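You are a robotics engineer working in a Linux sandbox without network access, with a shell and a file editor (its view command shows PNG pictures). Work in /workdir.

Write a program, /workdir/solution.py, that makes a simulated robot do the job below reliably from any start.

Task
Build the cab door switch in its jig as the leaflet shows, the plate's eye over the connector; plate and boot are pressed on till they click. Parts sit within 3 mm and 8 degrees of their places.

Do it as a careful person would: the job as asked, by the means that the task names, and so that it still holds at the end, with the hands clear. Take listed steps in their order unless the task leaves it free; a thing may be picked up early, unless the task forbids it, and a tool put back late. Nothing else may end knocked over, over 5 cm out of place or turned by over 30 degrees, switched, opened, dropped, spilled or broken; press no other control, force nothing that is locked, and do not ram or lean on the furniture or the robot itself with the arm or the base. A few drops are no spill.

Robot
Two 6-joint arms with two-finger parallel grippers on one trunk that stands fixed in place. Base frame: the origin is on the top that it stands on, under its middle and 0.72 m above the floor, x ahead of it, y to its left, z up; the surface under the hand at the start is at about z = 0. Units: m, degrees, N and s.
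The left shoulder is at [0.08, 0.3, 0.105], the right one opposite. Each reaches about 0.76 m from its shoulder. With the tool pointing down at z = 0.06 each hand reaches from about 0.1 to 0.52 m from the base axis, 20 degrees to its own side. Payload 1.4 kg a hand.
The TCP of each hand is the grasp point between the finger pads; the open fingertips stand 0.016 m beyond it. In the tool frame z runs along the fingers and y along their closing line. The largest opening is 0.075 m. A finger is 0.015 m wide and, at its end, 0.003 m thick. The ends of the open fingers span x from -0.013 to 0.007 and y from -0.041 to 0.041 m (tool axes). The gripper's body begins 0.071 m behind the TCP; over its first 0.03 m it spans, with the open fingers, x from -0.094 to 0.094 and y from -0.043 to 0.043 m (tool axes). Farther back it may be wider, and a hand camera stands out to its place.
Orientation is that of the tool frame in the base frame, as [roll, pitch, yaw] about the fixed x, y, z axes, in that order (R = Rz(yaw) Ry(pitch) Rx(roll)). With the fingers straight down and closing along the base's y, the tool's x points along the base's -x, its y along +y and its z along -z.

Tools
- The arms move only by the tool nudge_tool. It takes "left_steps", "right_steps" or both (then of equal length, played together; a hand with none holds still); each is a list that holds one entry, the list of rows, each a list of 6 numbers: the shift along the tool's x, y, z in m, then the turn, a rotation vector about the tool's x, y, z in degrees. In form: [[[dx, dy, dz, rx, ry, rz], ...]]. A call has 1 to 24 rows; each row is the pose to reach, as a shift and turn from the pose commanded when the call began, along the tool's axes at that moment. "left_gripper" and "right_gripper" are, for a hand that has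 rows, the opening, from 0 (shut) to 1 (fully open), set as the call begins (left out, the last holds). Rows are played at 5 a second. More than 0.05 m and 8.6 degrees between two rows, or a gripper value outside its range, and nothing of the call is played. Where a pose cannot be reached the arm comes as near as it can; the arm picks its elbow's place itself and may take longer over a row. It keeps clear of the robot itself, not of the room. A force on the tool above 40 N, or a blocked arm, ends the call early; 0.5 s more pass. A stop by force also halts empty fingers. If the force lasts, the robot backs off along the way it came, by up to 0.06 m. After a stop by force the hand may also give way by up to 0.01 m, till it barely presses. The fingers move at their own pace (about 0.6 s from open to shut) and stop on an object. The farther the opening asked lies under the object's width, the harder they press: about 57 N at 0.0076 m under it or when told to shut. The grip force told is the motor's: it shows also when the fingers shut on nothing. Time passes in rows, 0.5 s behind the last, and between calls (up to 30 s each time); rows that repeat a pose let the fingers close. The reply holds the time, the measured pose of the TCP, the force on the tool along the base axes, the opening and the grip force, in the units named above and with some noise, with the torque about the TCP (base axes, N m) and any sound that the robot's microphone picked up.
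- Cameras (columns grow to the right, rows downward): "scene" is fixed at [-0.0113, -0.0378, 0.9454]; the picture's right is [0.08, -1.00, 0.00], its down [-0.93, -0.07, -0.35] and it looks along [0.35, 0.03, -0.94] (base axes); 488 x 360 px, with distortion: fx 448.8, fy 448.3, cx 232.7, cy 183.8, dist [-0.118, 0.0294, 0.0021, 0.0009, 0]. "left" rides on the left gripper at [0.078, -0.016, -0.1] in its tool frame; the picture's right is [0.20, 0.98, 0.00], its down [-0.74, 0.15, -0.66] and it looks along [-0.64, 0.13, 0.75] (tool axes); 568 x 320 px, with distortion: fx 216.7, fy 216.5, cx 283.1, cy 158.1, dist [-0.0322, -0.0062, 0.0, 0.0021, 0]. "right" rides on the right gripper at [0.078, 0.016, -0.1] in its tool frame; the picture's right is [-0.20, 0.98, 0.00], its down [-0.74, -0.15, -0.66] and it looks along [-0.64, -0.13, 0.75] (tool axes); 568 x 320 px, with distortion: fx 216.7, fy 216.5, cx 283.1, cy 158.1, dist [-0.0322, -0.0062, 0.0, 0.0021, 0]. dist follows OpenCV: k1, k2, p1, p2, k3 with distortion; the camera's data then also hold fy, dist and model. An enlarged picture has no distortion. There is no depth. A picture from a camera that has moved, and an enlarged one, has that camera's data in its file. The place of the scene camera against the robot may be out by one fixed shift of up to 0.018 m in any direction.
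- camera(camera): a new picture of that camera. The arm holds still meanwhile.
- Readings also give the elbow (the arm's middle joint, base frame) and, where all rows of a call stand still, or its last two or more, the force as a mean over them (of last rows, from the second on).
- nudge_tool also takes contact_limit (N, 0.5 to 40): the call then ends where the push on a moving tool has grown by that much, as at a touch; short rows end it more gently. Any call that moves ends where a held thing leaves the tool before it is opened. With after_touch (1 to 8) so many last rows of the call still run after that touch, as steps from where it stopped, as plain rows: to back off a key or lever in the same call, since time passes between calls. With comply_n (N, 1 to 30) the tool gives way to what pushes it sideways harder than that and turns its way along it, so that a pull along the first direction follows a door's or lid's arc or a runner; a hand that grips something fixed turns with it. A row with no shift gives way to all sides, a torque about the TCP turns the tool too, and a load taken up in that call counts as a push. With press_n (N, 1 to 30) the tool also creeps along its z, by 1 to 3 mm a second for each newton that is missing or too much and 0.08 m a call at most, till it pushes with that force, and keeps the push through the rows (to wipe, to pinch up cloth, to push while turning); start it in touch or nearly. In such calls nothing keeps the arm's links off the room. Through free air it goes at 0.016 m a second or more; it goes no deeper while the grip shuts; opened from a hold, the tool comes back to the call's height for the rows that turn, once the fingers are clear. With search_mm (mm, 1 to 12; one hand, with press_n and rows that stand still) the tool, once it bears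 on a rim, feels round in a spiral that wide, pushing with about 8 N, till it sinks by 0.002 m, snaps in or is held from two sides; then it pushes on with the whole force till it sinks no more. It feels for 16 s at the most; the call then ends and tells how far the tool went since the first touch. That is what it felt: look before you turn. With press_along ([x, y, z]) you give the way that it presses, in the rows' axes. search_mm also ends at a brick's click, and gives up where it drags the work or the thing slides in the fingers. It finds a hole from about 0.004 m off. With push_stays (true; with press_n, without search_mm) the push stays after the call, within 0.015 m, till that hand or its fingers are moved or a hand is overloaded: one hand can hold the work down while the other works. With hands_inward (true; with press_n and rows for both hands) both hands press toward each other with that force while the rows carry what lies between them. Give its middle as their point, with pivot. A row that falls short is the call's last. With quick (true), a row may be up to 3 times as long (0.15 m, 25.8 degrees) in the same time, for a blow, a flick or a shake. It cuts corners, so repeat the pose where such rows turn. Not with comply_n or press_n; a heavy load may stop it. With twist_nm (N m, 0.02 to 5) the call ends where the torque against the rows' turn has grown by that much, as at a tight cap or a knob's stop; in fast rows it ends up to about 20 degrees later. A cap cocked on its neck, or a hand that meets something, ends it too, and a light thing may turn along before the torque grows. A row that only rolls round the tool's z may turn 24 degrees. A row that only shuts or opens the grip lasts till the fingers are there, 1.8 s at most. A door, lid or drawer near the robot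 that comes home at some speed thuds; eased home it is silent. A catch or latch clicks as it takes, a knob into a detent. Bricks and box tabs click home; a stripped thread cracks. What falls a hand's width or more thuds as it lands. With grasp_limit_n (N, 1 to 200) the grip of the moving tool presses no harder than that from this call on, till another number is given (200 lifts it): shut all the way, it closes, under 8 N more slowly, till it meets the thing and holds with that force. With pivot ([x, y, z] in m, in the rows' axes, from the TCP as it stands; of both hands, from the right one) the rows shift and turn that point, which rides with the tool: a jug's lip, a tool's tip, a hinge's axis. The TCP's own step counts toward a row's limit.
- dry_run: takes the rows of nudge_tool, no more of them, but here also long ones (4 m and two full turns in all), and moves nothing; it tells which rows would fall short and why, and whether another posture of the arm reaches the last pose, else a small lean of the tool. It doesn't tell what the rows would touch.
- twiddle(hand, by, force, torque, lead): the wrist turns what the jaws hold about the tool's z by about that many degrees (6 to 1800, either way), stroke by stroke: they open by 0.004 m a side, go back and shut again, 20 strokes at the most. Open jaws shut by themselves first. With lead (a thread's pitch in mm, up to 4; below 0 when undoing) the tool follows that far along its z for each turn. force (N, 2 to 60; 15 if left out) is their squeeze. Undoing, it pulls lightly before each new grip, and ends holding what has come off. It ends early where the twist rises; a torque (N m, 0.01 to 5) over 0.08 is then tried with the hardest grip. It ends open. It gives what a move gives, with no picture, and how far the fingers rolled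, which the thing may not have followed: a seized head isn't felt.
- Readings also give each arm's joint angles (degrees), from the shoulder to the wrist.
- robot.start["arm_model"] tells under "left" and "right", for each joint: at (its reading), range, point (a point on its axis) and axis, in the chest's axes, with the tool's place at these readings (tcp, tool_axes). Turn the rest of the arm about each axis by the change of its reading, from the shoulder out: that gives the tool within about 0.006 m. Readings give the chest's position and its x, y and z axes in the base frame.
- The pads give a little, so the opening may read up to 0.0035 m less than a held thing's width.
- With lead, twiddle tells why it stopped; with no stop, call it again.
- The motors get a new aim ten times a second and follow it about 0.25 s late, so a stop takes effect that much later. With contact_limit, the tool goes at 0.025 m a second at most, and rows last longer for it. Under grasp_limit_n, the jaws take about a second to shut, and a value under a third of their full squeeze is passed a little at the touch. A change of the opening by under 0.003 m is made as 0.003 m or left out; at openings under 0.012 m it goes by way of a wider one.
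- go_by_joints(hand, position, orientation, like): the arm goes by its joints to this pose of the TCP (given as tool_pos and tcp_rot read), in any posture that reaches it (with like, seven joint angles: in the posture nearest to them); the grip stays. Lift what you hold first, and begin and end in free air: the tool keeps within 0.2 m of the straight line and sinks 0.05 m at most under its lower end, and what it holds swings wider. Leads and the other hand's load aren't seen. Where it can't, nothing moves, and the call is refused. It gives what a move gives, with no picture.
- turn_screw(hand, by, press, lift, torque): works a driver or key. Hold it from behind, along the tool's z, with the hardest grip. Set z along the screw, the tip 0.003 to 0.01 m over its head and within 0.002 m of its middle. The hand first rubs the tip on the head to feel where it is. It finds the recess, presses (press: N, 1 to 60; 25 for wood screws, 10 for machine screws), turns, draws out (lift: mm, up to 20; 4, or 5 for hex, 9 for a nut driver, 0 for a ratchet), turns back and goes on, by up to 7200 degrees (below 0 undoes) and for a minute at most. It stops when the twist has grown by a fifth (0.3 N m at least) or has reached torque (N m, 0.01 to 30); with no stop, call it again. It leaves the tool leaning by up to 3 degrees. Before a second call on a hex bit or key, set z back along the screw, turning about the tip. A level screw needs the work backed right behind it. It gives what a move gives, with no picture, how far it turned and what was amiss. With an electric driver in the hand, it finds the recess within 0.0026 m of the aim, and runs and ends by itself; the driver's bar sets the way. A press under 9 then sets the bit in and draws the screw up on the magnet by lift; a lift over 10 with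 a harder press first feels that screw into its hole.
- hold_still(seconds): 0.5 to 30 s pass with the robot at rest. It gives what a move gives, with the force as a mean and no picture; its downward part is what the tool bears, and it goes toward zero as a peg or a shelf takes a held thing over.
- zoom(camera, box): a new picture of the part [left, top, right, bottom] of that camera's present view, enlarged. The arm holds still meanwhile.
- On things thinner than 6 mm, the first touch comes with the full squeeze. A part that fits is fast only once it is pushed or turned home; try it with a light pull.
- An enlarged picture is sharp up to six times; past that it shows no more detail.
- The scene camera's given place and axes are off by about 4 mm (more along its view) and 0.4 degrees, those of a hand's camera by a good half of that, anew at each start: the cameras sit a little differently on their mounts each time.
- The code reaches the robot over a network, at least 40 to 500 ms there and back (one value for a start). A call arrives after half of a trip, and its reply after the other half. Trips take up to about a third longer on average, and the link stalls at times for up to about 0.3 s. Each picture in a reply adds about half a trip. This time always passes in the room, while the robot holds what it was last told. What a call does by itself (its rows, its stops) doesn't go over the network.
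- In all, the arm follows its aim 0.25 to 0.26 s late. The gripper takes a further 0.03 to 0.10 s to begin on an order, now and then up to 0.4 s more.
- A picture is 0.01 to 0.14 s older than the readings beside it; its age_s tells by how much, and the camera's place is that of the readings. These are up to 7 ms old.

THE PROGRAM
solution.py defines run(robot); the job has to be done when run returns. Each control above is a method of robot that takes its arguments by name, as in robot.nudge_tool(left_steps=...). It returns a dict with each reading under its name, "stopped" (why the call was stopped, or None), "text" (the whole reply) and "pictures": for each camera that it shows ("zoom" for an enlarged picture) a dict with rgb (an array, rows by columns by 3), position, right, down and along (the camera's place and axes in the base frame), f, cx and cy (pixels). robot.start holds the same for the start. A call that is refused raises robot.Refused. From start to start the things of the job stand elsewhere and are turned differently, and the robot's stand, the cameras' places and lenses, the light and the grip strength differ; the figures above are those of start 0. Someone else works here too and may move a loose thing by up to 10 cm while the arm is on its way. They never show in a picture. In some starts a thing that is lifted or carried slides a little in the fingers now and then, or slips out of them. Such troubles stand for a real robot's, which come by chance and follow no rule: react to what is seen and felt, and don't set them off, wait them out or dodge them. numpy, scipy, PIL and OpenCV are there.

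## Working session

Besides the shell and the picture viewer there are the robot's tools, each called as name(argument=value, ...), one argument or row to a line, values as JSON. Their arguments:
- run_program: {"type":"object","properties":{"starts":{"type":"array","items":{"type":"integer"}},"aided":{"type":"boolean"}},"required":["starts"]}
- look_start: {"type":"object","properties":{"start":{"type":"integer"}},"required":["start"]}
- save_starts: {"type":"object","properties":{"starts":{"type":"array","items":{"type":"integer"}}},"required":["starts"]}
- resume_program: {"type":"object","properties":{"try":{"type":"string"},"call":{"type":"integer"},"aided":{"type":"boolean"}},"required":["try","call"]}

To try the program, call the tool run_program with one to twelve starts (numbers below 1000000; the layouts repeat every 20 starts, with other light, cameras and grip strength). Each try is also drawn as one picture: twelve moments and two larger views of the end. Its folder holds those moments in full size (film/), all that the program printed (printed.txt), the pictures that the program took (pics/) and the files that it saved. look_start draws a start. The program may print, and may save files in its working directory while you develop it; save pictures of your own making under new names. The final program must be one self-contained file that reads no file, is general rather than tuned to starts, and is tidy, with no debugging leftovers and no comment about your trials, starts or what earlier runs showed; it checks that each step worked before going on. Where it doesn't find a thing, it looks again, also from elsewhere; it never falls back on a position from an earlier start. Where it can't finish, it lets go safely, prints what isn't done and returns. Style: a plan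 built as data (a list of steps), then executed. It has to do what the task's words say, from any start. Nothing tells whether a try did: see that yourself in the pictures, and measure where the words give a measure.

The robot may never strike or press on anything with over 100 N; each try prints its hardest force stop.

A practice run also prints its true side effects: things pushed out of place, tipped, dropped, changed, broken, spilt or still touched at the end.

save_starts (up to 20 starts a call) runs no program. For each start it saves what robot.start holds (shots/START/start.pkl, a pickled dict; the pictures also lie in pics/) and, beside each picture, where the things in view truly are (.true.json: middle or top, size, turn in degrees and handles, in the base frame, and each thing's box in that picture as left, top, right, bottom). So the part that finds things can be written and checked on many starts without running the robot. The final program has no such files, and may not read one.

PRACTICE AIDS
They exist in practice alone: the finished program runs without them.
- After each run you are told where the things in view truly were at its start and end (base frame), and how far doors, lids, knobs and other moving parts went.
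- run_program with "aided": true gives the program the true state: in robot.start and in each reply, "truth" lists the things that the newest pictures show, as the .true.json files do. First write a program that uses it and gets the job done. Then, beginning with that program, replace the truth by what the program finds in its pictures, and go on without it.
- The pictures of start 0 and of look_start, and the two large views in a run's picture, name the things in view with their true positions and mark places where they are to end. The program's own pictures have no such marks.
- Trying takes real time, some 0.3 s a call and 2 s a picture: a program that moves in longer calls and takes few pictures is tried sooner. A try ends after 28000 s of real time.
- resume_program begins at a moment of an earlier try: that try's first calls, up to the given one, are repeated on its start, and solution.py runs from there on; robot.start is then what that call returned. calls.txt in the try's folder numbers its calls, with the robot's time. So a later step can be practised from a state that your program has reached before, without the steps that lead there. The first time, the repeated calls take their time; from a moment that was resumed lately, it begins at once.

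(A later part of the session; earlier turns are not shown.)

```bash
cd /workdir; cat src/h_job.py
```

```text
# ---------------------------------------------------------------- picking up and putting in

PITCHES = np.array([0, -12, 12, -22, 25, -29, 33, 40, 45]) * DEG
REGRASP = 3.0   # the cost of laying a part down and taking it anew
RIM = np.array([(x, y, 15) for x, y in rectangle((-36, 40), (-30, 30))]) * MM


@dataclass
class Grasp:
    place: np.ndarray     # the part on the bench
    tool: np.ndarray
    point: np.ndarray     # where the fingers take the part, in its own frame
    width: float          # of the part between the pads
    cost: float
    firm: bool = True     # whether the part may be put in with this grasp
    arm: Arm = None
    opening: float = 0.075

    def above(self, part):
        """The pose from which the fingers go straight in."""
        return self.tool @ pose((apply(inv(self.tool) @ self.place, part.shape.corners)[:, 2].min() - TIP - 0.012) * Z)


def spins(part, count):
    return [pose(R=turn(2 * np.pi * k / count * Z)) for k in range(count if part.round else 1)]


def facing(part, T, like):
    return with_spin(T, like) if part.round else T


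def pinch(part, place, side, pitch, point, width):
    """The grasp of a point of the part that closes along a direction, as deep as the ground under the part allows."""
    down = unit(side * side[2] - Z)
    R = axes_along(down, side) @ turn(-pitch * Y)
    tool = pose(apply(place, point) - 0.011 * R[:, 2], R)
    spare = apply(tool, hand_points(round(width / MM)))[:16, 2].min() - apply(place, part.shape.corners)[:, 2].min() - 0.001
    cost = (pitch / (40 * DEG)) ** 2 + (5 * side[2] ** 2 if part.round else 0)
    return Grasp(place, shifted(tool, max(-spare, 0) / down[2] * down), point, width, cost)


def face_pinches(place):
    """The ways to lift a plate that stands on an edge, by its faces."""
    for point, way, pitch in itertools.product(((24, 8, 1), (24, -8, 1), (47, 0, 1)), (1, -1), PITCHES):
        grasp = pinch(PLATE, place, way * place[:3, 2], pitch, np.array(point) * MM, 0.002)
        yield replace(grasp, cost=grasp.cost + REGRASP + 1 + 2 * place[2, 2] ** 2, firm=False)


def collar_pinches(place):
    """The ways to lift a hemmed-in plate by its low collar, with the fingertips standing on the plate."""
    for heading, pitch, roll in itertools.product(range(0, 360, 10), (0, -12, 12, -24, 24, -32), (0, -3, 3, -6, 6)):
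        R = hand_axes(heading * DEG, pitch * DEG, roll * DEG)
        tool = pose(-R @ [np.interp(pitch, (-24, 0, 24), (-0.006, 0, 0.004)), 0, TIP], R)
        tool = shifted(tool, (0.0025 - apply(tool, hand_points(21))[:16, 2].min()) * Z)
        yield Grasp(place, place @ tool, 0.004 * Z, 0.018, REGRASP + 1 + (pitch / 50) ** 2 + (roll / 6) ** 2, firm=False)


def grips(part, place):
    """The ways to take a part as it lies."""
    ends = [place, place @ pose(2 * part.shape.middle, turn(np.pi * X))] if part is SPRING else [place]
    for pitch, T in itertools.product(PITCHES, ends):
        axis = T[:3, 2]
        if not part.round:
            sides = [T[:3, :3] @ side * way for side in part.sides for way in (1, -1)]
        elif abs(axis[2]) < 0.98:
            sides = [turn(roll * DEG * axis) @ unit(np.cross(axis, Z)) for roll in np.arange(0, 360, 22.5)]
        else:
            axis = np.sign(axis[2]) * Z
            sides = [hand_axes(heading * DEG)[:, 1] for heading in range(0, 360, 15) if axis[2] > 0 or part is not SPRING]
        for side in sides:
            if abs(side[2]) < (0.5 if part.round else 0.72):
                squared = pose(T[:3, 3], axes_along(axis, side)) if part.round else T
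                yield pinch(part, squared, side, pitch, part.grip * Z, part.width)
    if part is PLATE and place[2, 2] > 0.8:
        yield from collar_pinches(place)
    if part is PLATE and abs(place[2, 2]) <= 0.8:
        yield from face_pinches(place)


def releases(part, hold, width):
    """The ways to let a held part go on the bench: a cost, the pose that it settles in, and the hand's pose.

    Where the hand cannot lay the part flat, it may stand it on an edge from which it tips the right way.
    """
    corners, hand = part.shape.corners, hand_points(round(width / MM) + 12)
    for rest, spin, way in itertools.product(part.rests, spins(part, 2), (1, -1)):
        place = part.resting([rest])[0] @ spin
        _, closing, along = (place @ inv(hold))[:3, :3].T
        side = way * (closing if abs(closing[2]) < 0.3 else unit(np.cross(along, Z)))
        for tilt in np.arange(0, 80, 3) * DEG:
            T = pose(R=turn(tilt * side)) @ place
            edge = corners[apply(T, corners)[:, 2].argmin()]
            T = shifted(T, apply(place, edge) * [1, 1, 0] - apply(T, edge))
            lever, tool = T[:3, :3] @ (part.shape.middle - edge), T @ inv(hold)
            if tilt > 0 and lever @ np.cross(Z, side) < 0.22 * lever[2]:
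                break
            heights, pitch = apply(tool, hand)[:, 2], angle(tool[:3, 2], -Z)
            if heights[:32].min() > -0.002 and heights[32:].min() > 0.004 and pitch < 66 * DEG:
                quarters = round(angle(place[:3, 2], Z) / (np.pi / 2))
                yield REGRASP * (1 + quarters) + tilt / (80 * DEG) + (pitch / (70 * DEG)) ** 2, place, tool
                break


class Job(Bench):
    """Builds the switch."""

    def __init__(self, robot):
        super().__init__(robot)
        self.clicked = set()
        self.known_prospects = {}
        self.trail = np.zeros(3)   # where the part now wanted was last known to be
        self.aside = 1

    def seat(self, part, height):
        return shifted(self.jig @ (POCKET if part is HOUSING else self.built[HOUSING]), height * Z)

    def blockers(self, but=None):
        held = [(arm.part.shape, arm.carried) for arm in self.arms if arm.part not in (None, but)]
        return [(shape, T, 0.5 * MM) for shape, T in self.things(but) + held] + [arm.blocker() for arm in self.arms]

    # Choosing how to take a part

    def placing(self, arm, part, hold):
        """The cost of the best way to put in a part that is held so, and its pose as it begins to enter."""
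        options = []
        for spin in spins(part, 12):
            entry = self.seat(part, part.mouth) @ spin
            tools = [shifted(entry, rise * Z) @ inv(hold) for rise in (0.015, part.release + part.spare - part.mouth)]
            options.append((sum(self.effort(arm, tool, part.width + 0.008, part) for tool in tools), entry))
        return min(options, key=first)

    def prospects(self, arm, part, hold):
        """What it costs to put in a part that is held so, and what it costs to lay it down and take it anew."""
        key = (arm.side, part.name, *hold.round(3).ravel())
        if key not in self.known_prospects:
            anew = min([4 * REGRASP] + [way[0] for way in releases(part, hold, part.width)])
            self.known_prospects[key] = self.placing(arm, part, hold)[0], anew
        return self.known_prospects[key]

    def grasps(self, part, place, arms):
        """The grasps within reach, those first that are easiest to take and to go on from; costs are reckoned as needed."""
        def taking(grasp):
            if self.gaps(grasp.tool, grasp.width + 0.003, [(part.shape, grasp.place)]).min() < 0:
                return np.inf
            extra, grasp.opening = min((extra + self.effort(grasp.arm, grasp.tool, grasp.width + room, part), grasp.width + room)
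                                       for room, extra in ((0.018, 0), (0.01, 0.4)))
            return extra

        def going_on(grasp):
            return min(self.prospects(grasp.arm, part, inv(grasp.tool) @ grasp.place)) if grasp.firm else 0
        queue = sorted((grasp.cost + 0.3 * abs(grasp.tool[1, 3] - arm.base[1]), k, [taking, going_on], replace(grasp, arm=arm))
                       for k, (grasp, arm) in enumerate(itertools.product(grips(part, place), arms)))
        while queue and np.isfinite(queue[0][0]):
            cost, k, terms, grasp = heapq.heappop(queue)
            if terms:
                heapq.heappush(queue, (cost + terms[0](grasp), k, terms[1:], grasp))
            else:
                yield replace(grasp, cost=cost)

    def choose(self, part, place, arms):
        """The easiest grasp; its cost is endless if there is none."""
        arm = max(arms, key=lambda arm: arm.sign * place[1, 3])
        return next(self.grasps(part, place, arms), Grasp(place, pose(place[:3, 3], hand_axes(0)), Z, part.width, np.inf, arm=arm))

    def agreed_grasp(self, part, place, arm):
        """The easiest grasp of an arm to which the robot agrees to go."""
        refused = []
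        for grasp in self.grasps(part, place, [arm]):
            if not any(angle(grasp.tool[:3, 2], T[:3, 2]) + angle(grasp.tool[:3, 1], T[:3, 1]) < 14 * DEG for T in refused):
                if self.route(arm, grasp.above(part), grasp.opening, grasp.tool @ pose(0.002 * Z)):
                    return grasp
                refused.append(grasp.tool)
                arm.mishaps.append(grasp.tool)
                if len(refused) > 15:
                    break
        raise Trouble(f"the {part.name} lies out of reach of the {arm.side} hand")

    def best_release(self, arm):
        """Where to lay the held part down so that it is easy to take again and put in; also the hand's pose there."""
        part, options = arm.part, []
        handy = (arm.carried[:3, 3] + self.jig[:3, 3]) / 2 * [1, 1, 0]
        spots = sorted(self.bare_spots(), key=lambda spot: np.linalg.norm(spot - handy))[:12:3]
        ways = distinct(part, [(-cost, place, tool) for cost, place, tool in releases(part, arm.hold, arm.span)], 2)
        for (k, spot), (value, place, tool), yaw in itertools.product(enumerate(spots), ways, range(0, 360, 30)):
            at = pose(spot, turn(yaw * DEG * Z))
            if arm.joints_for(shifted(at @ tool, 0.03 * Z)) is not None:
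                options.append((self.effort(arm, at @ tool, arm.span + 0.012) + 0.1 * k - value, at @ place, at @ tool))
        options = sorted((option for option in options if np.isfinite(option[0])), key=first)
        if not options:
            raise Trouble(f"there is no room to lay the {part.name} down")
        best = (np.inf, *options[0][1:])
        for cost, place, tool in options[:24]:
            if cost < best[0] - 0.5:
                best = min(best, (cost + self.choose(part, place, self.arms).cost, place, tool), key=first)
        return best

    # Picking up

    def close_look(self, arm, part, reach):
        view = arm.look_at(apply(self.loose[part], part.shape.corners), reach)
        view.blockers = self.blockers(part)
        return view

    def examine(self, part, grasp):
        """Looks at a loose part from two places near by, and gives what they show of its pose."""
        arm, heading = grasp.arm, bearing(grasp.tool[:3, 1]) - np.pi / 2
        lean = turn_vector(grasp.tool[:3, :3] @ hand_axes(heading).T)
        axes = [turn(share * lean) @ hand_axes(heading) for share in (0, 0.5, 1)]
        self.aside, views, found = -self.aside, [], []
        for aside, height, reach, least in ((0.055, 0.085, 0.022, LIKELY - 0.08), (0, 0.065, 0, LIKELY)):
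            middle = apply(self.loose[part], part.shape.middle)
            self.trail = middle * [1, 1, 0]
            tools = [pose(middle + way * aside * R[:, 1] - height * R[:, 2], R) for R in axes for way in (self.aside, -self.aside)]
            self.go_and_look(arm, tools, apply(self.loose[part], part.shape.corners), part)
            views.append(self.close_look(arm, part, 0.022 + reach))
            level = views[-1].on_level(views[-1].project(middle), 0.01)[0] * [1, 1, 0]
            cells = np.unique([level + (x, y, 0) for x, y in rectangle((-reach, reach), (-reach, reach))], axis=0)
            found += self.spot(part, views[-1], part.rests, cells)
            known = refit(part, views[-1], self.loose[part], 0.012, (-4, 0, 4))
            found.append((known[0] + 0.1, known[1].pose))
            rated = self.weighed(part, cross_check(part, views, found))
            print('  examine',part.name,[(round(float(v),2),(T[:3,3]/MM).round().tolist(),round(angle(T[:3,2],Z)/DEG),round(bearing(T[:3,0])/DEG)) for v,T in distinct(part,rated,2)])
            value, self.loose[part] = max(rated + [(0, self.loose[part])],
                                          key=lambda item: item[0] + 0.1 * alike(part, item[1], self.loose[part]))
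            if value < least:
                self.let_downs.append((part, self.loose.pop(part)))
                raise Trouble(f"the {part.name} is not where it was seen")
        raised = self.fixture_gap(apply(self.loose[part], part.shape.corners)).min() < 0.006
        spread = np.array([15, 15, 12 if raised else 3, 8, 8, 10]) * STEP
        belief = Belief(self.loose[part], np.diag(spread ** 2), views[0].camera)
        for view in views:
            self.track(part, belief, view, 0.012)
        return belief

    def track(self, part, belief, view, reach):
        """Sharpens the belief by one more view; tells whether that showed the part."""
        value, fit = refit(part, view, belief.pose, reach, (-4, 0, 4))
        before, shown = belief.pose, value > 0.3 or fit.score > 0.65
        if shown:
            fit.pose = facing(part, fit.pose, belief.pose)
            belief.add(fit, view)
            self.loose[part] = belief.pose
        print('    track',round(value,2),round(fit.score,2),(difference(belief.pose,before)/STEP).round(1))
        return shown

    def pick(self, part):
        """Takes a part up, and gives the grasp by which it did so."""
        if part not in self.loose:
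            self.search(part, self.trail)
        grasp = self.choose(part, self.loose[part], self.arms)
        belief = self.examine(part, grasp)
        own, best = (self.choose(part, belief.pose, arms) for arms in ([grasp.arm], self.arms))
        if best.cost < own.cost - 1:
            grasp, belief = best, self.examine(part, best)
        grasp = self.agreed_grasp(part, belief.pose, grasp.arm)
        print('grasp',part.name,grasp.arm.side,round(grasp.cost,2),(grasp.tool[:3,3]/MM).round(),'tilt',round(angle(grasp.tool[:3,2],-Z)/DEG),'head',round(bearing(grasp.tool[:3,1])/DEG-90))
        belief.pose = self.loose[part] = grasp.place
        grasp.arm.mishaps.append(grasp.tool)
        self.reach_for(part, grasp, belief)
        self.close_on(part, grasp)
        grasp.arm.mishaps.pop()
        return grasp

    def reach_for(self, part, grasp, belief):
        """Brings the open fingers down round the part, looking at it on the way."""
        arm, point = grasp.arm, grasp.point
        above = (inv(grasp.tool) @ grasp.above(part))[2, 3]
        self.travel(arm, grasp.above(part), grasp.opening)
        for back in (above + 0.007, above / 2, 0, 0, 0, 0, 0):
            if not self.track(part, belief, self.close_look(arm, part, 0.01), 0.007) and back < above / 2:
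                raise Trouble(f"the {part.name} is no longer under the hand")
            goal = shifted(grasp.tool, apply(belief.pose, point) - apply(grasp.place, point))
< truncated lines 275-314 >
...DEG),'from',round(angle((tool@arm.hold)[:3,2],Z)/DEG),'pitch',round(angle(tool[:3,2],-Z)/DEG))
        self.park(self.other(arm))
        self.travel(arm, shifted(tool, 0.02 * Z))
        arm.glide(shifted(tool, -0.002 * Z), 0.003)
        self.loose[arm.part] = place
        self.let_go(arm)

    # Seeing at the jig

    def watch(self, arm, *busy):
        """Brings the free hand's camera to look at the jig from the side, clear of the other arm and these poses of it."""
        other, options = self.other(arm), []
        balls = [other.balls(joints) for joints in (other.joints, *map(other.nearest, busy))]
        target = self.jig[:3, 3] + 0.06 * Z
        body = np.vstack([apply(tool, hand_points(0)[hand_points(0)[:, 2] < -0.05]) for tool in (other.tool, *busy)]) - target
        for azimuth, distance, pitch in itertools.product(np.arange(50, 165, 10) * DEG, (0.28, 0.32, 0.36), (40, 28, 15)):
            R = hand_axes(np.pi + arm.sign * azimuth, pitch * DEG)
            eye = self.jig[:3, 3] + 0.05 * Z + distance * np.array([np.cos(azimuth), arm.sign * np.sin(azimuth), 0.42])
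            tool = pose(eye - R @ arm.mount[:3, 3], R)
            sight = unit(eye - target)
            beside = np.linalg.norm(body - np.outer(np.maximum(body @ sight, 0), sight), axis=1).min()
            cost = 2 * distance + 0.5 * (azimuth - 105 * DEG) ** 2 + 0.01 * (40 - pitch) + 1.5 * shortfall([beside / 0.035])
            cost += 2 * arm.unseen(tool, apply(other.tool, other.load), [other.blocker()]) ** 2
            options.append((cost + self.effort(arm, tool, 0.075, others=[*balls, balls[-1] + [0, 0.02 * arm.sign, 0]], margin=0.02), tool))
        for cost, tool in sorted(options, key=first)[:6]:
            print('  watch',round(cost,2),(tool[:3,3]/MM).round(),round(angle(tool[:3,2],-Z)/DEG))
            if cost < 4 and (np.abs(difference(tool, arm.tool) / STEP).max() < 20 or self.gets_to(arm, tool, 0.075)):
                return
        self.park(arm)

    def jig_view(self, arm, part, place):
        """A picture of the jig and a part at it, if it shows the jig; the arm's pose is put right by that."""
        view = arm.look_at(np.vstack([apply(place, part.shape.corners), apply(self.jig, RIM)]), 0.01)
        view.blockers = self.blockers(part)[1:] + [(part.shape, place, 2 * MM)]
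        spread, fit = np.array([3, 3, 3, 1, 1, 1]) * STEP, Fit(self.jig)
        for reach in (0.005, 0.02):
            for start in [self.jig] + [T for _, T in scan(JIG, [view], [self.jig], slides(reach))]:
                fit = max(fit, fit_shape(JIG, [view], start, spread, (3, 2, 1.2, 0.7, 0.5), self.jig), key=lambda f: f.score)
            if fit.score > 0.6:
                break
        print('    jig',arm.side,round(fit.score,2),fit.seen,(difference(fit.pose,self.jig)/STEP).round(1))
        if fit.score < 0.45 or fit.seen < 60:
            return []
        correction = self.jig @ inv(fit.pose)
        arm.fix, view.camera = correction @ arm.fix, correction @ view.camera
        return [view]

    def fit_at_jig(self, part, shape, views, guess, starts, spread):
        """The rating and the best fit of the part's present shape from any of the starts."""
        for view in views:
            view.blockers = self.blockers(part)
        seen = [part.seen_in(view, guess[:3, 3]) for view in views]
        fits = [fit_shape(shape, seen, T, spread, (3, 2, 1.2, 0.7, 0.5)) for T in starts]
        rated = [(max([0] + [rating(part, view, fit) for view in views]), fit) for fit in fits]
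        for fit in fits:
            fit.pose = facing(part, fit.pose, guess)
        value, fit = max(rated, key=lambda item: item[0] + item[1].score - 0.012 * np.linalg.norm(difference(item[1].pose, guess) / STEP))
        print('  fit',part.name,round(fit.score,2),fit.seen,[round(rating(part,view,fit),2) for view in views],(difference(fit.pose,guess)/STEP).round(1))
        return value, fit

    def measure(self, arm):
        """Finds with both cameras how the part sits in the fingers, in which it may have slid or turned."""
        part, shape = arm.part, arm.part.gripped(arm.opening)
        views = self.jig_view(arm, part, arm.carried)
        views += self.jig_view(self.other(arm), part, arm.carried)
        for view in views:
            view.blockers = self.blockers(part)
        pads = arm.tool @ pose(0.011 * Z)
        poses = [pads @ pose(R=turn(a * DEG * Y)) @ inv(pads) @ arm.carried for a in range(-20, 21, 4)]
        seen = [part.seen_in(view, pads[:3, 3]) for view in views]
        starts = [arm.carried] + [T for _, T in scan(shape, seen, poses, slides(0.01, pads[:3, [0, 2]].T))]
        axes = np.kron(np.eye(2), pads[:3, :3])
        spread = axes @ np.diag(1 / (np.array([2.5, 1.2, 2.5, 2, 4, 2]) * STEP) ** 2) @ axes.T
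        fit = self.fit_at_jig(part, shape, views, arm.carried, starts, spread)[1]
        if fit.score < 0.35:
            raise Trouble(f"the {part.name} cannot be made out in the fingers")
        arm.hold = inv(arm.tool) @ fit.pose

    def look_down(self, arm):
        """Brings a hand's camera to look steeply down on the jig, and the other's, if it is free, to look from the side."""
        heading = bearing(self.jig[:3, 3] - arm.base)
        tools = [pose(self.jig[:3, 3] + 0.115 * Z, hand_axes(heading + a * DEG)) for a in (0, -30, 30)]
        self.go_and_look(arm, tools, apply(self.jig @ POCKET, slides(0.01)[::30] + 0.07 * Z))
        if self.other(arm).part is None:
            self.watch(self.other(arm))

    def locate(self, part):
        """How far a part that has been let go is from its seat, or None if the cameras do not show it there."""
        seat = self.seat(part, part.seat)
        views = [view for arm in self.arms for view in self.jig_view(arm, part, seat)]
        if part is SPRING:
            return np.zeros(6) if any(shows_spring(view, self.seat(part, 0)) for view in views) else None
        starts = [shifted(seat, rise * MM * Z) for rise in (0, -3, 3, 6, 9)]
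        value, fit = self.fit_at_jig(part, part.shape, views, seat, starts, np.array([1.5, 1.5, 3, 3, 3, 3]) * STEP)
        off = difference(fit.pose, seat)
        limits = np.array([3, 3, 2.5, 4, 4, 6] if part is HOUSING else [3.5, 3.5, 3.5 if part is PLUNGER else 11, 12, 12, 9])
        return off if value > 0.36 and np.all(np.abs(off) < limits * STEP) and off[2] > -0.003 else None

    def sits(self, part, arm):
        """Tells whether a part sits in its place, looking again from above if it does not seem to."""
        off = self.locate(part)
        if off is None:
            self.look_down(arm)
            off = self.locate(part)
        print('sits',part.name,None if off is None else (off/STEP).round(1),arm.heard_click)
        self.built.pop(part, None)
        if off is None:
            self.trail = self.jig[:3, 3]
            return False
        play = off * [1, 1, 0, 0, 0, 1] if part is HOUSING else np.zeros(6)
        self.built[part] = inv(self.jig) @ moved(self.seat(part, part.seat), play)
        flush = part is PLATE and off[2] < 0.0015 and np.abs(off[3:5]).max() < 2 * DEG
        if flush or arm.heard_click and off[2] < 0.003:
            self.clicked.add(part)
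        return True

    # Putting in

    def release_height(self, arm, entry):
        """The height at which the held part can be let go with the hand clear of everything."""
        part = arm.part
        for rise in np.linspace(part.release, part.release + part.spare, 5) - part.mouth:
            tool = shifted(facing(part, entry, arm.carried), rise * Z) @ inv(arm.hold)
            effort = self.effort(arm, tool, part.width)
            if self.gaps(tool, part.width, self.things()).min() > 0.002 and effort < REGRASP:
                break
        if effort > 2 * REGRASP:
            raise Trouble(f"the {part.name} has moved too far in the fingers")
        return entry[2, 3] + rise

    def align(self, arm, entry):
        """Brings the held part to hang where the shoulder alone will lower it into its entry; gives the release height."""
        measured = True
        for attempt in range(14):
            there = arm.tool_at(arm.lowered(arm.joints, entry[2, 3])) @ arm.hold
            goal = facing(arm.part, entry, there)
            miss, gap = difference(goal, there) / STEP, arm.carried[2, 3] - entry[2, 3]
            print('  miss',miss.round(1),'gap',round(gap/MM,1),measured)
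            height, leeway = self.release_height(arm, entry), 1 + 0.12 * attempt
            if np.linalg.norm(miss[:2]) < 0.8 * leeway and np.abs(miss[3:]).max() < 2 * leeway and 0.003 < gap < 0.016:
                if measured:
                    return height
                self.measure(arm)
                measured = True
            else:
                joints = arm.lowered(arm.nearest(goal @ inv(arm.hold), arm.joints), entry[2, 3] + 0.009)
                swing = np.linalg.norm(arm.jacobian(arm.joints)[:2], axis=0) + 0.02
                which = np.abs(joints - arm.joints) * swing > 0.35 * MM
                arm.land(joints, which | [False, True, False, False, False, False])
                measured = False
        raise Trouble(f"the {arm.part.name} could not be lined up")

    def lower(self, arm, entry, height):
        """Dips the part into its entry and lowers it; tells whether it got down to the height."""
        for _ in range(3):
            arm.follow(np.linspace(arm.joints, arm.lowered(arm.joints, entry[2, 3] - 0.005), 8)[1:])
            print('  dipped',(difference(arm.carried,facing(arm.part,entry,arm.carried))/STEP).round(1),arm.force)
            if arm.carried[2, 3] < entry[2, 3] - 0.0015 or arm.force[2] > 4:
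                break
        goal = facing(arm.part, shifted(entry, (height - entry[2, 3]) * Z), arm.carried)
        for _ in range(2):
            if height + 0.0015 < arm.carried[2, 3] < entry[2, 3] - 0.0015:
                arm.glide(goal @ inv(arm.hold), 0.0025)
                print('  lowered',(difference(arm.carried,goal)/STEP).round(1),arm.force)
        return arm.carried[2, 3] < height + 0.0035

    def hover(self, arm, entry):
        """Holds the part over its entry, with the other hand's camera watching."""
        self.travel(arm, shifted(entry, 0.015 * Z) @ inv(arm.hold))
        self.watch(self.other(arm), shifted(entry, (arm.part.release - arm.part.mouth) * Z) @ inv(arm.hold))

    def put_in(self, arm):
        """Lowers the held part into its place; the plate only once the loose plunger is seen to be still under it."""
        part = arm.part
        entry = self.placing(arm, part, arm.hold)[1]
        self.hover(arm, entry)
        for _ in range(3):
            if part is PLATE and self.locate(PLUNGER) is None:
                if not self.sits(PLUNGER, self.other(arm)):
                    raise Trouble("the plunger has left its place")
                self.hover(arm, entry)
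            self.measure(arm)
            entry = facing(part, entry, arm.carried)
            if self.lower(arm, entry, self.align(arm, entry)):
                return
            arm.glide(shifted(entry, 0.012 * Z) @ inv(arm.hold))
        raise Trouble(f"the {part.name} does not go in")

    def install(self, part):
        """Takes a part, puts it in, lets go and looks whether it sits there."""
        for earlier in PARTS[:PARTS.index(part)]:
            if earlier not in self.built:
                self.install(earlier)
        for arm in self.arms:
            arm.heard_click = False
        if part not in self.loose and np.linalg.norm((self.trail - self.jig[:3, 3])[:2]) < 0.05:
            arm = min(self.arms, key=lambda arm: np.linalg.norm(arm.tool[:3, 3] - self.trail))
            self.look_down(arm)
            if self.sits(part, arm):
                return
        for _ in range(4):
            grasp = self.pick(part)
            arm = grasp.arm
            straight_in, anew = self.prospects(arm, part, arm.hold)
            if grasp.firm and straight_in < min(anew, 2 * REGRASP) + 1.5:
                break
            self.set_down(arm)
        else:
            raise Trouble(f"no grasp was found with which the {part.name} can be put in")
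        self.put_in(arm)
        if part.push:
            arm.press(arm.carried[:3, 3], part.push, 0.006)
        self.let_go(arm)
        if not self.sits(part, arm):
            raise Trouble(f"the {part.name} does not sit in its place")

    def press_home(self, part, opening, height):
        """Presses a part down with the fingertips, this far apart and at this height on it, till it clicks."""
        if part not in self.built:
            self.install(part)
        if part in self.clicked:
            return
        point = apply(self.seat(part, part.seat), height * Z)
        headings = range(0, 360, 15) if part.round else bearing(self.jig[:3, 0]) / DEG + np.array([0, 180])
        tools = [pose(point + TIP * Z, hand_axes(heading * DEG)) for heading in headings]
        arm, tool = min(itertools.product(self.arms, tools), key=lambda pair: self.effort(*pair, opening, part)
                        + np.linalg.norm(difference(pair[0].tool, pair[1])[:3]))
        other = self.other(arm)
        if arm.room(arm.nearest(tool), opening, [other.balls(other.joints)])[-1] < ROOM:
            self.park(other)
        self.travel(arm, shifted(tool, (part.shape.corners[:, 2].max() - height + 0.012) * Z), opening)
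        self.watch(other, tool)
        for _ in range(4):
            self.jig_view(arm, part, self.seat(part, part.seat))
            if np.linalg.norm(difference(tool, arm.tool)[:2]) < 0.0012:
                break
            arm.land(arm.nearest(pose([*tool[:2, 3], arm.tool[2, 3]], tool[:3, :3]), arm.joints))
        arm.heard_click = False
        arm.glide(tool, 0.003)
        print('  touch',(difference(arm.tool,tool)/STEP).round(1),arm.force)
        arm.press(point, 34, 0.012)
        self.let_go(arm)
        if not self.sits(part, arm) or part not in self.clicked:
            raise Trouble(f"the {part.name} has not clicked home")

    def stand_clear(self):
        for arm in self.arms:
            self.park(arm)

    def recover(self, trouble):
        """Gets both hands up and empty."""
        if isinstance(trouble, Slip):
            self.trail = trouble.place
        for arm in self.arms:
            if arm.part is None and arm.opening < 0.04:
                arm.grip(arm.opening + 0.008)
            if arm.tool[2, 3] < 0.11:
                self.lift(arm, 0.04)
        for arm in self.arms:
            if arm.part is not None:
                self.set_down(arm)

    def unload(self):
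        """Lowers whatever is still held straight down till it rests on something, and lets go."""
        for arm in self.arms:
            if arm.part is not None:
                arm.glide(shifted(arm.tool, -apply(arm.tool, arm.load)[:, 2].min() * Z), contact_limit=8)
                self.trail = arm.carried[:3, 3]
                self.let_go(arm)
```

```bash
cd /workdir; cat src/f_find.py; cat dev/jobof.py; cat tmp/r2.py; cat dev/inject.py dev/drop_b.py
```

```text
# ---------------------------------------------------------------- finding things in pictures

CELL = 0.05
LIKELY, SURE = 0.42, 0.62


def on_bench(places):
    return (np.abs(places[..., :2] - [0.29, 0]) < [0.27, 0.42]).all(axis=-1)


def patches(view, look, shortest, longest):
    """The poses of the oblong patches of a colour, each facing both ways."""
    pixels = np.mgrid[:view.size[1]:3, :view.size[0]:3][::-1].transpose(1, 2, 0)
    places = view.on_level(pixels.reshape(-1, 2), 0.015)
    mask = look.holds(view.colours(pixels)) & view.open_to(places).reshape(pixels.shape[:2])
    labels = cv2.connectedComponents(mask.astype(np.uint8))[1].ravel()
    found = []
    for label in np.flatnonzero(np.bincount(labels)[1:] > 35) + 1:
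        corners = cv2.boxPoints(cv2.minAreaRect((places[labels == label, :2] / MM).astype(np.float32))) * MM
        short, long = sorted((corners[1] - corners[0], corners[2] - corners[1]), key=np.linalg.norm)
        middle = np.r_[corners.mean(axis=0), 0]
        if shortest < np.linalg.norm(long) < longest and np.linalg.norm(short) > 0.018 and on_bench(middle):
            found += [pose(middle, turn(bearing(way * long) * Z)) for way in (1, -1)]
    return found


def fit_fixture(shape, view, guess, reach):
    """A large thing's pose in a view whose camera may be off by some centimetres and degrees."""
    spread = np.array([10, 10, 10, 4, 4, 10]) * STEP
    starts = scan(shape, [view], [guess @ pose(R=turn(a * DEG * Z)) for a in range(-9, 10, 3)], slides(reach))
    fits = [fit_shape(shape, [view], T, spread, (6, 4, 3, 2, 1.2, 0.7)) for _, T in starts]
    return max(fits + [Fit(guess)], key=lambda fit: fit.score * min(fit.seen, 200))


def find_fixture(shape, views, look, shortest, longest):
    """The pose of a large thing that stands level on the bench, or None."""
    fits = [fit_fixture(shape, view, T, 0.03) for view in views for T in patches(view, look, shortest, longest)]
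    best = max(fits + [Fit(np.eye(4))], key=lambda fit: fit.score * min(fit.seen, 300))
    if best.score > 0.55 and best.seen > 120:
        return pose(best.pose[:3, 3] * [1, 1, 0], turn(bearing(best.pose[:3, 0]) * Z))
    return None


def find_leaflets(views, jig):
    """The leaflets that stand behind the work, found by where they cut off the blue mat."""
    grid = np.stack(np.meshgrid(np.arange(0.25, 0.6, 0.002), np.arange(-0.44, 0.6, 0.01), 0.0), -1).reshape(-1, 3)
    grid = grid[JIG.gap_to(apply(inv(jig), grid)) > 0.025]
    feet, seen = np.zeros((0, 3)), np.zeros((0, 3))
    for view in views:
        places = grid[view.open_to(grid - 0.004 * X) & view.open_to(grid + 0.02 * X)]
        if len(places):
            tones = view.colours(view.project(places[:, None] + np.outer([-4, 4, 9, 14, 20], X) * MM))
            blue = tones[:, :, 1] < -0.3
            feet = np.vstack([feet, places[blue[:, 0] & ~blue[:, 1:].any(axis=1) & (tones[:, 1:, 0].max(axis=1) > 4.7)]])
            seen = np.vstack([seen, np.c_[places[:, :2], blue[:, 0]]])
    leaflets = []
    while len(feet):
        lines = [(x, slope) for x in np.arange(0.25, 0.6, 0.004) for slope in np.arange(-0.2, 0.21, 0.04)]
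        near = [feet[np.abs(feet[:, 0] - x - slope * feet[:, 1]) < 0.008] for x, slope in lines]
        foot = max(near, key=lambda points: len(np.unique(points[:, 1])) + len(points) / 100)
        ys = np.unique(foot[:, 1])
        ys = max(np.split(ys, np.flatnonzero(np.diff(ys) > 0.045) + 1), key=len)
        if len(ys) < 9:
            break
        foot = foot[(foot[:, 1] >= ys[0]) & (foot[:, 1] <= ys[-1])]
        slope, x = np.polyfit(foot[:, 1], foot[:, 0], 1)
        y = (ys[0] + ys[-1]) / 2
        mat_behind = seen[(np.abs(seen[:, 0] - x - slope * seen[:, 1] - 0.05) < 0.03) & (np.abs(seen[:, 1] - y) < 0.4 * np.ptp(ys)), 2]
        print('  leaflet',round(x+slope*y,3),round(y,3),round(np.ptp(ys),2),len(mat_behind),round(mat_behind.mean(),2))
        real = mat_behind.sum() <= 0.15 * len(mat_behind)
        if real:
            leaflets.append((leaflet_shape(np.ptp(ys) / MM + 40), pose([x + slope * y, y, 0], turn(-slope * Z))))
        feet = feet[(np.abs(feet[:, 1] - y) > np.ptp(ys) / 2 + 0.005) | (not real) & (np.abs(feet[:, 0] - x - slope * feet[:, 1]) > 0.012)]
    return leaflets


def edge_on(part, view, T):
    """Whether the part at this pose would show as a mere line."""
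    return part is PLATE and abs(unit(view.eye - T[:3, 3]) @ T[:3, 2]) < 0.2


def rating(part, view, fit):
    """How well a fit shows the part: by its edges, its colour and how much of it is in sight."""
    inner = apply(fit.pose, part.shape.inner)
    colours = view.colours(view.project(inner[view.open_to(inner)]))
    if len(colours) < 10 or edge_on(part, view, fit.pose):
        return 0.0
    colour = part.look.holds(colours).mean() / part.look.share
    value = fit.score * np.minimum([0.4 + 0.9 * fit.marks, len(colours) / len(inner) + 0.25, colour ** 2], 1).prod()
    if part.look is BROWN:
        around = apply(fit.pose, part.shape.middle) * [1, 1, 0] + slides(0.045)[::7]
        around = around[view.open_to(around)]
        brown = around[view.colours(view.project(around))[:, 1] > 0.8 * np.median(colours[:, 1])]
        back = inv(fit.pose)
        value *= (1 + part.shape.hides(apply(back, view.eye), apply(back, brown), 1.5 * MM).sum()) / (1 + len(brown))
    if part.look is WIRE:
        value = min(value * np.interp(coil_contrast(view, fit.pose), [0, 0.35], [0.75, 1.4]), 1)
    return value


def coil_contrast(view, spring):
    """How much more fine detail shows within the outline of a spring at this pose than just outside it."""
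    wiry, inner = view.filled(spring[:3, 3]).tone[:, :, 1:], apply(spring, SPRING.shape.inner)
    _, _, pixels, normals = view.edges_of(SPRING.shape, spring, anywhere=True)
    sides = [pick_pixels(wiry, pixels + way * 0.0025 * view.scale(spring[:3, 3]) * normals)[:, 0] for way in (1, -1)]
    return np.percentile(pick_pixels(wiry, view.project(inner[view.open_to(inner)]))[:, 0], 25) - np.median(np.minimum(*sides))


def shows_spring(view, housing):
    """Whether the coil shows down the bore of the housing at this pose, and nowhere over its top."""
    def wiry(points):
        points = apply(housing, points)
        points = points[view.inside(view.project(points))]
        return WIRE.holds(view.colours(view.project(points))).mean() if len(points) > 40 else np.nan
    grid, eye = slides(0.013), apply(inv(housing), view.eye)
    radii = np.linalg.norm(grid, axis=1)
    coil, top = grid[radii < 0.0065] + 0.03 * Z, grid[np.abs(radii - 0.0115) < 0.001] + 0.0358 * Z
    mouth = coil + (eye - coil) * 0.0058 / (eye[2] - 0.03)
    print('    spring',wiry(coil[np.linalg.norm(mouth[:, :2], axis=1) < 0.008]),wiry(top))
    return wiry(coil[np.linalg.norm(mouth[:, :2], axis=1) < 0.008]) > 0.35 and wiry(top) < 0.12


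def refit(part, view, guess, reach, turns=(0,)):
    """The rating and the fit of the part near a guessed pose."""
    seen, middle = part.seen_in(view, guess[:3, 3]), pose(apply(guess, part.shape.middle))
    poses = [middle @ pose(R=turn(a * DEG * Z)) @ inv(middle) @ guess for a in turns]
    tilt = 10 if part is PLATE else 4
    fits = [fit_shape(part.shape, [seen], T, np.array([5, 5, 5, tilt, tilt, 8]) * STEP, (3, 2, 1.2, 0.7, 0.5))
            for _, T in scan(part.shape, [seen], poses, slides(reach), 2)]
    return max([(rating(part, view, fit), fit) for fit in fits] + [(0.0, Fit(guess))], key=first)


def busy_cells(part, view):
    """The middles of the squares of bench in which the view shows corners or curves near the part's colour."""
    pixels = np.argwhere(view.corners[4:-4:2, 4:-4:2] > part.look.contrast)[:20000, ::-1] * 2 + 4
    if len(pixels) == 0:
        return []
    places = view.on_level(pixels[part.look.holds(view.colours(pixels))], 0.012)
    places = places[view.open_to(places) & on_bench(places)]
    cells, counts = np.unique(np.round(places[:, :2] / CELL), axis=0, return_counts=True)
    return np.c_[cells * CELL, 0 * counts][counts >= 5]


def detect(part, view, rests, cells):
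    """The (rating, pose) pairs of whatever in these squares may be the part, lying in one of these ways."""
    shifts, found = slides(0.6 * CELL), []
    for rest in rests:
        poses, hits = part.resting([rest]), []
        for cell in cells:
            tried = [shifted(T, cell) for T in poses if not edge_on(part, view, shifted(T, cell))]
            hits += scan(part.shape, [part.seen_in(view, cell)], tried, shifts, 4)
        for _, T in distinct(part, hits, 4):
            value, fit = refit(part, view, T, 0.002)
            found.append((value, fit.pose))
    return found


def alike(part, A, B, distance=0.012, degrees=25):
    """Whether two poses show the part lying the same way at the same place."""
    ways = angle(A[:3, 2], B[:3, 2]) if part.round else np.linalg.norm(difference(A, B)[3:])
    ways = min(ways, np.pi - ways) if part is SPRING else ways
    return ways < degrees * DEG and np.linalg.norm((apply(A, part.shape.middle) - apply(B, part.shape.middle))[:2]) < distance


def distinct(part, rated, count):
    """The best of the (rating, pose, ...) items whose poses differ from one another."""
    kept = []
    for item in sorted(rated, key=lambda item: -item[0]):
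        if len(kept) < count and not any(alike(part, item[1], other[1]) for other in kept):
            kept.append(item)
    return kept


def cross_check(part, views, rated):
    """Rates the likeliest poses anew by all the views that show their places."""
    poses = [T for value, T in distinct(part, rated, 7) if value > 0.3]
    totals, weights = np.zeros(len(poses)), np.full(len(poses), 0.15)
    for view in views:
        for k, T in enumerate(poses):
            share = view.open_to(apply(T, part.shape.inner)).mean()
            if share > 0.7 and not edge_on(part, view, T):
                totals[k] += share * refit(part, view, T, 0.012, (-4, 0, 4))[0]
                weights[k] += share
    return list(zip(totals / weights, poses))


@dataclass
class Belief:
    """A pose and its covariance, sharpened look by look while the hand moves about."""
    pose: np.ndarray
    covariance: np.ndarray
    camera: np.ndarray

    def add(self, fit, view):
        shift, swing = np.linalg.norm(difference(view.camera, self.camera).reshape(2, 3), axis=1)
        drift = np.repeat([0.5 * MM + 0.01 * shift + 3 * MM * swing, 0.2 * DEG + 0.02 * swing], 3)
        before = self.covariance + np.diag(drift ** 2)
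        ray = np.r_[unit(fit.pose[:3, 3] - view.eye), 0, 0, 0]
        noise = np.linalg.inv(fit.information + np.eye(6)) + np.diag((0.3 * STEP) ** 2) + np.outer(ray, ray) * (3 * MM) ** 2
        gain = before @ np.linalg.inv(before + noise)
        self.pose = moved(self.pose, gain @ difference(fit.pose, self.pose))
        self.covariance, self.camera = before - gain @ before, view.camera
exec(open('/workdir/dev/fake.py').read())
def loadjob(name,stop):
    job=pickle.load(open(f'/workdir/tmp/job_{name}_{stop}.pkl','rb'))
    P={p.name:p for p in PARTS}
    job.loose={P[p.name]:T for p,T in job.loose.items()}; job.built={P[p.name]:T for p,T in job.built.items()}
    job.clicked={P[p.name] for p in job.clicked}; job.known_prospects={}
    job.walls[0]=(TRUNK,np.eye(4))
    return job
def setarm(job,L,i):
    for a in job.arms:
        for e in L[i::-1]:
            if a.side+'_tool_pos' in e['r']: a.take(e['r']); a.aim=a.joints; break
def viewat(job,L,i):
    setarm(job,L,i); arm=job.arms[L[i]['kw']['camera']=='left']
    v=View(pic(L[i]),arm.tool@arm.mount); v.blockers=[arm.blocker()]
    return arm,v
def P(T): return (T[:3,3]/MM).round(1),round(angle(T[:3,2],Z)/DEG),round(bearing(T[:3,0])/DEG)
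exec(open('/workdir/dev/fake.py').read())
import os
if "Job.put_in=_put_in" in open(f"/workdir/runs/{sys.argv[1]}/solution.py").read():
    _s=open(f"/workdir/runs/{sys.argv[1]}/solution.py").read(); exec(_s[_s.index("DROP_CHANCE=dict"):_s.index("Job.put_in=_put_in")+18])
name=sys.argv[1]; stop=int(sys.argv[2])
import io,contextlib
r=Replay(name); r.L=r.L[:stop+1]
J=[]
_init=Job.__init__
def init(s,robot): _init(s,robot); J.append(s)
Job.__init__=init
buf=io.StringIO()
try:
    with contextlib.redirect_stdout(buf): run(r)
except End as e: print(e)
job=J[0]
print(buf.getvalue()[-1500:])
def strip(job):
    for a in job.arms: a.robot=None; a.reply={k:v for k,v in a.reply.items() if k!='pictures'}
strip(job)
pickle.dump(job,open(f'/workdir/tmp/job_{name}_{stop}.pkl','wb'))

# development only: lets parts go on the way to the jig
_rng=[None]; _dropped=set(); _armed={}
_play0=Arm.play
def _play(self,aims,opening=None,**options):
    if _armed.get('arm') is self and self.part is not None and len(aims)>3:
        k=int(_armed['share']*(len(aims)-4)); _armed.clear()
        if k: _play0(self,aims[:k],opening,**options)
        _play0(self,aims[k:k+3],self.span+0.012)
        print('  INJECTED drop of',self.part.name,(self.carried[:3,3]/MM).round())
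        _play0(self,[self.aim],0.0)
        self.lose_hold()
    return _play0(self,aims,opening,**options)
Arm.play=_play
_put_in0=Job.put_in
def _put_in(self,arm):
    if _rng[0] is None: _rng[0]=np.random.default_rng(int(arm.lens['rgb'].sum())%100003)
    if arm.part.name not in _dropped and _rng[0].random()<DROP_CHANCE.get(arm.part.name,0):
        _armed.update(arm=arm,share=_rng[0].uniform(*DROP_SHARE))
    _dropped.add(arm.part.name)
    return _put_in0(self,arm)
Job.put_in=_put_in
DROP_CHANCE=dict(housing=0.5,spring=0.4,plunger=0.5,plate=0.7,boot=0.9); DROP_SHARE=(0.1,0.85)
```

```bash
cd /workdir; cat dev/fake.py; ls runs | tail -12; grep -n "INJECTED\|candidates\|nowhere\|Not done" runs/035_start253/debug.txt | head -60; echo; grep -n "INJECTED\|candidates\|nowhere\|Not done" runs/035_start256/debug.txt | tail -40
```

```text
# kinematics-only stand-in and replay of recorded tries
exec(open('/workdir/dev/lib.py').read())
class End(Exception): pass
class Replay:
    class Refused(Exception): pass
    def __init__(s,run,verbose=False):
        s.L=load(run); s.start=s.L[0]['r']; s.i=0; s.verbose=verbose
    def __getattr__(s,name):
        def call(**kw):
            s.i+=1
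            if s.i>=len(s.L): raise End('end of log')
            e=s.L[s.i]
            if e['tag']!=name or (name=='zoom' and kw['camera']!=e['kw']['camera']): raise End(f'diverged at {s.i}: {name} vs {e["tag"]}')
            return e['r']
        return call
NAMES={'housing':'brown switch housing','spring':'coil spring','plunger':'white plunger','plate':'steel switch plate','boot':'black rubber boot'}
def true_things(L):
    D={}
    for e in L:
        for t in e['r'].get('truth',[]): D.setdefault(t['name'],t)
    return D
def mosaic(views,sc=1500):
    xs=np.arange(0.56,0.0,-1/sc); ys=np.arange(0.4,-0.4,-1/sc); P=np.stack(np.broadcast_arrays(xs[:,None],ys[None],0.0),-1)
    out=np.zeros(P.shape,np.float32); best=np.zeros(P.shape[:2])
    for v in views:
        px=v.project(P); ok=v.open_to(P.reshape(-1,3)).reshape(P.shape[:2])
        w=ok*(-unit(P-v.eye)[...,2]); im=cv2.remap(v.rgb,px.astype(np.float32),None,cv2.INTER_LINEAR)
        out[w>best]=im[w>best]; best=np.maximum(best,w)
    return out[:,:,::-1].astype(np.uint8).copy(),lambda p:(int((0.4-p[1])*sc),int((0.56-p[0])*sc))
def refresh(b):
    for arm,q,v in b.views:
        T=arm.tool_at(q); v.camera=T@arm.mount; v.blockers=[(v.blockers[0][0],T,v.blockers[0][2])]
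    return [v for _,_,v in b.views]
# overlays: record the best fit per (shape, views) while replaying
FITS=[]; KEEP=[]
_fit_shape=fit_shape
def fit_shape(shape,views,*a,**k):
    f=_fit_shape(shape,views,*a,**k)
    for v in views if KEEP else []:
        old=[e for e in FITS if e['rgb'] is v.rgb and e['shape'] is shape]
        if old and old[0]['fit'].score>=f.score: continue
        e=dict(rgb=v.rgb,shape=shape,fit=f,px=v.edges_of(shape,f.pose)[2],)
        if old: old[0].update(e)
        else: FITS.append(e)
    return f
def overlays(r,ids,sc=1.0,cols=3,gamma=0.8,out='/workdir/tmp/a.png'):
    ims=[];names=[]
    for i in ids:
        if not r.L[i]['r']['pictures']: continue
        rgb=pic(r.L[i])['rgb']; im=cv2.resize((255*(rgb[:,:,::-1]/255.)**gamma).astype(np.uint8),None,fx=sc,fy=sc,interpolation=cv2.INTER_CUBIC); nm=str(i)
        for k,e in enumerate([e for e in FITS if np.shares_memory(e['rgb'],rgb)]):
            nm+=f" {e['fit'].score:.2f}"
            for p in e['px']: cv2.circle(im,tuple(int(round(c*16)) for c in (p+0.5)*sc-0.5),8,[(0,0,255),(255,0,255),(0,255,255),(0,255,0)][k%4],-1,cv2.LINE_AA,4)
        ims.append(im); names.append(nm)
    cv2.imwrite(out,tile(ims,cols,names))
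def pics(r): return [i for i,e in enumerate(r.L) if i and e['r']['pictures']]
def replay(name,fn=None,quiet=True):
    import io,contextlib
    r=Replay(name); FITS.clear(); KEEP.append(1); buf=io.StringIO()
    try:
        with contextlib.redirect_stdout(buf if quiet else sys.stdout): (fn or run)(r)
    except End as e: print(e)
    r.out=buf.getvalue(); return r
MOVES=[]
_fplay=Arm.play
def play(self,aims,*a,**k):
    q0,a0=self.joints,self.aim; r=_fplay(self,aims,*a,**k)
    MOVES.append(dict(i=self.robot.i,side=self.side,q0=q0,a0=a0,aims=np.array(aims),q=self.joints,F=self.force,M=np.array(self.reply[self.side+'_moment']),arm=self,said=r)); return r
Arm.play=play
033_start240
033_start241
033_start242
034_start238
035_start251
035_start252
035_start253
035_start254
035_start255
035_start256
035_start257
035_start258
6:  candidates housing [(0.77, [192.0, -81.0, 0.0], 1), (0.39, [186.0, -66.0, 0.0], 1)]
7:  candidates spring [(0.98, [279.0, -9.0, -2.0], 0), (0.39, [283.0, -22.0, 7.0], 90)]
8:  candidates plunger [(0.91, [228.0, -130.0, 0.0], 1), (0.34, [281.0, 224.0, 3.0], 2)]
9:  candidates plate [(0.88, [280.0, 222.0, 8.0], 11), (0.53, [279.0, 223.0, 9.0], 1)]
10:  candidates boot [(0.83, [290.0, 58.0, -1.0], 3), (0.26, [238.0, 159.0, 9.0], 1)]
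26:  INJECTED drop of housing [208.  17.  39.]
37:  candidates housing []
38:  candidates housing []
39:  candidates housing []
40:  candidates housing []
41:  candidates housing []
42:  candidates housing []
43:  candidates housing []
44:  candidates housing []
45:  candidates housing []
46:  candidates housing [(0.29, [201.0, -54.0, 36.0], 172)]
47:  candidates housing []
48:  candidates housing []
49:  candidates housing []
50:  candidates housing []
51:  candidates housing []
52:  candidates housing [(0.28, [201.0, -54.0, 36.0], 172)]
53:  candidates housing [(0.28, [198.0, -56.0, 1.0], 2)]
54:  candidates housing [(0.33, [201.0, -45.0, 14.0], 89), (0.28, [198.0, -56.0, 1.0], 2)]
55:  candidates housing []
56:  candidates housing []
57:  candidates housing []
58:  candidates housing []
59:  candidates housing []
60:  candidates housing []
61:  candidates housing [(0.28, [212.0, -62.0, 2.0], 4)]
62:  candidates housing [(0.35, [213.0, -64.0, 38.0], 176), (0.33, [201.0, -53.0, 36.0], 177)]
63:  candidates housing []
64:  candidates housing []
65:  candidates housing []
66:  candidates housing []
67:  candidates housing []
68:  candidates housing []
69:  candidates housing [(0.2, [212.0, -62.0, 2.0], 4), (0.19, [198.0, -56.0, 1.0], 2)]
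70:  candidates housing [(0.26, [201.0, -53.0, 36.0], 177), (0.23, [213.0, -64.0, 38.0], 176)]
71:  candidates housing []
72:  candidates housing []
73:  the housing is nowhere to be seen
83:  candidates housing []
84:  candidates housing []
85:  candidates housing []
86:  candidates housing []
87:  candidates housing []
88:  candidates housing []
89:  candidates housing []
90:  candidates housing []
91:  candidates housing []
92:  candidates housing [(0.31, [202.0, -54.0, 35.0], 172)]
93:  candidates housing []
94:  candidates housing []
95:  candidates housing []
96:  candidates housing []
97:  candidates housing []
98:  candidates housing [(0.31, [202.0, -54.0, 35.0], 172)]
99:  candidates housing [(0.28, [202.0, -59.0, -1.0], 4)]

408:  candidates boot []
409:  candidates boot []
410:  candidates boot []
411:  candidates boot []
412:  candidates boot []
413:  candidates boot []
414:  candidates boot []
415:  candidates boot []
416:  candidates boot []
417:  candidates boot [(0.27, [473.0, -21.0, 14.0], 101)]
418:  candidates boot []
419:  candidates boot []
420:  candidates boot []
421:  candidates boot [(0.48, [471.0, -29.0, 21.0], 179)]
422:  candidates boot []
423:  candidates boot []
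424:  candidates boot [(0.16, [468.0, -31.0, -0.0], 1)]
425:  candidates boot [(0.39, [461.0, -20.0, 19.0], 179), (0.32, [475.0, -31.0, 16.0], 100)]
426:  candidates boot []
427:  candidates boot []
428:  candidates boot [(0.26, [468.0, -31.0, -0.0], 1)]
429:  candidates boot [(0.42, [471.0, -29.0, 21.0], 179), (0.35, [461.0, -20.0, 19.0], 179)]
430:  candidates boot []
431:  candidates boot []
432:  candidates boot []
433:  candidates boot []
434:  candidates boot []
435:  candidates boot []
436:  candidates boot []
437:  candidates boot []
438:  candidates boot []
439:  candidates boot []
440:  candidates boot []
441:  candidates boot []
442:  candidates boot []
443:  candidates boot []
444:  candidates boot []
445:  candidates boot []
446:  the boot is nowhere to be seen
447:Not done: put the boot on; press the boot till it clicks; take the hands away.
```

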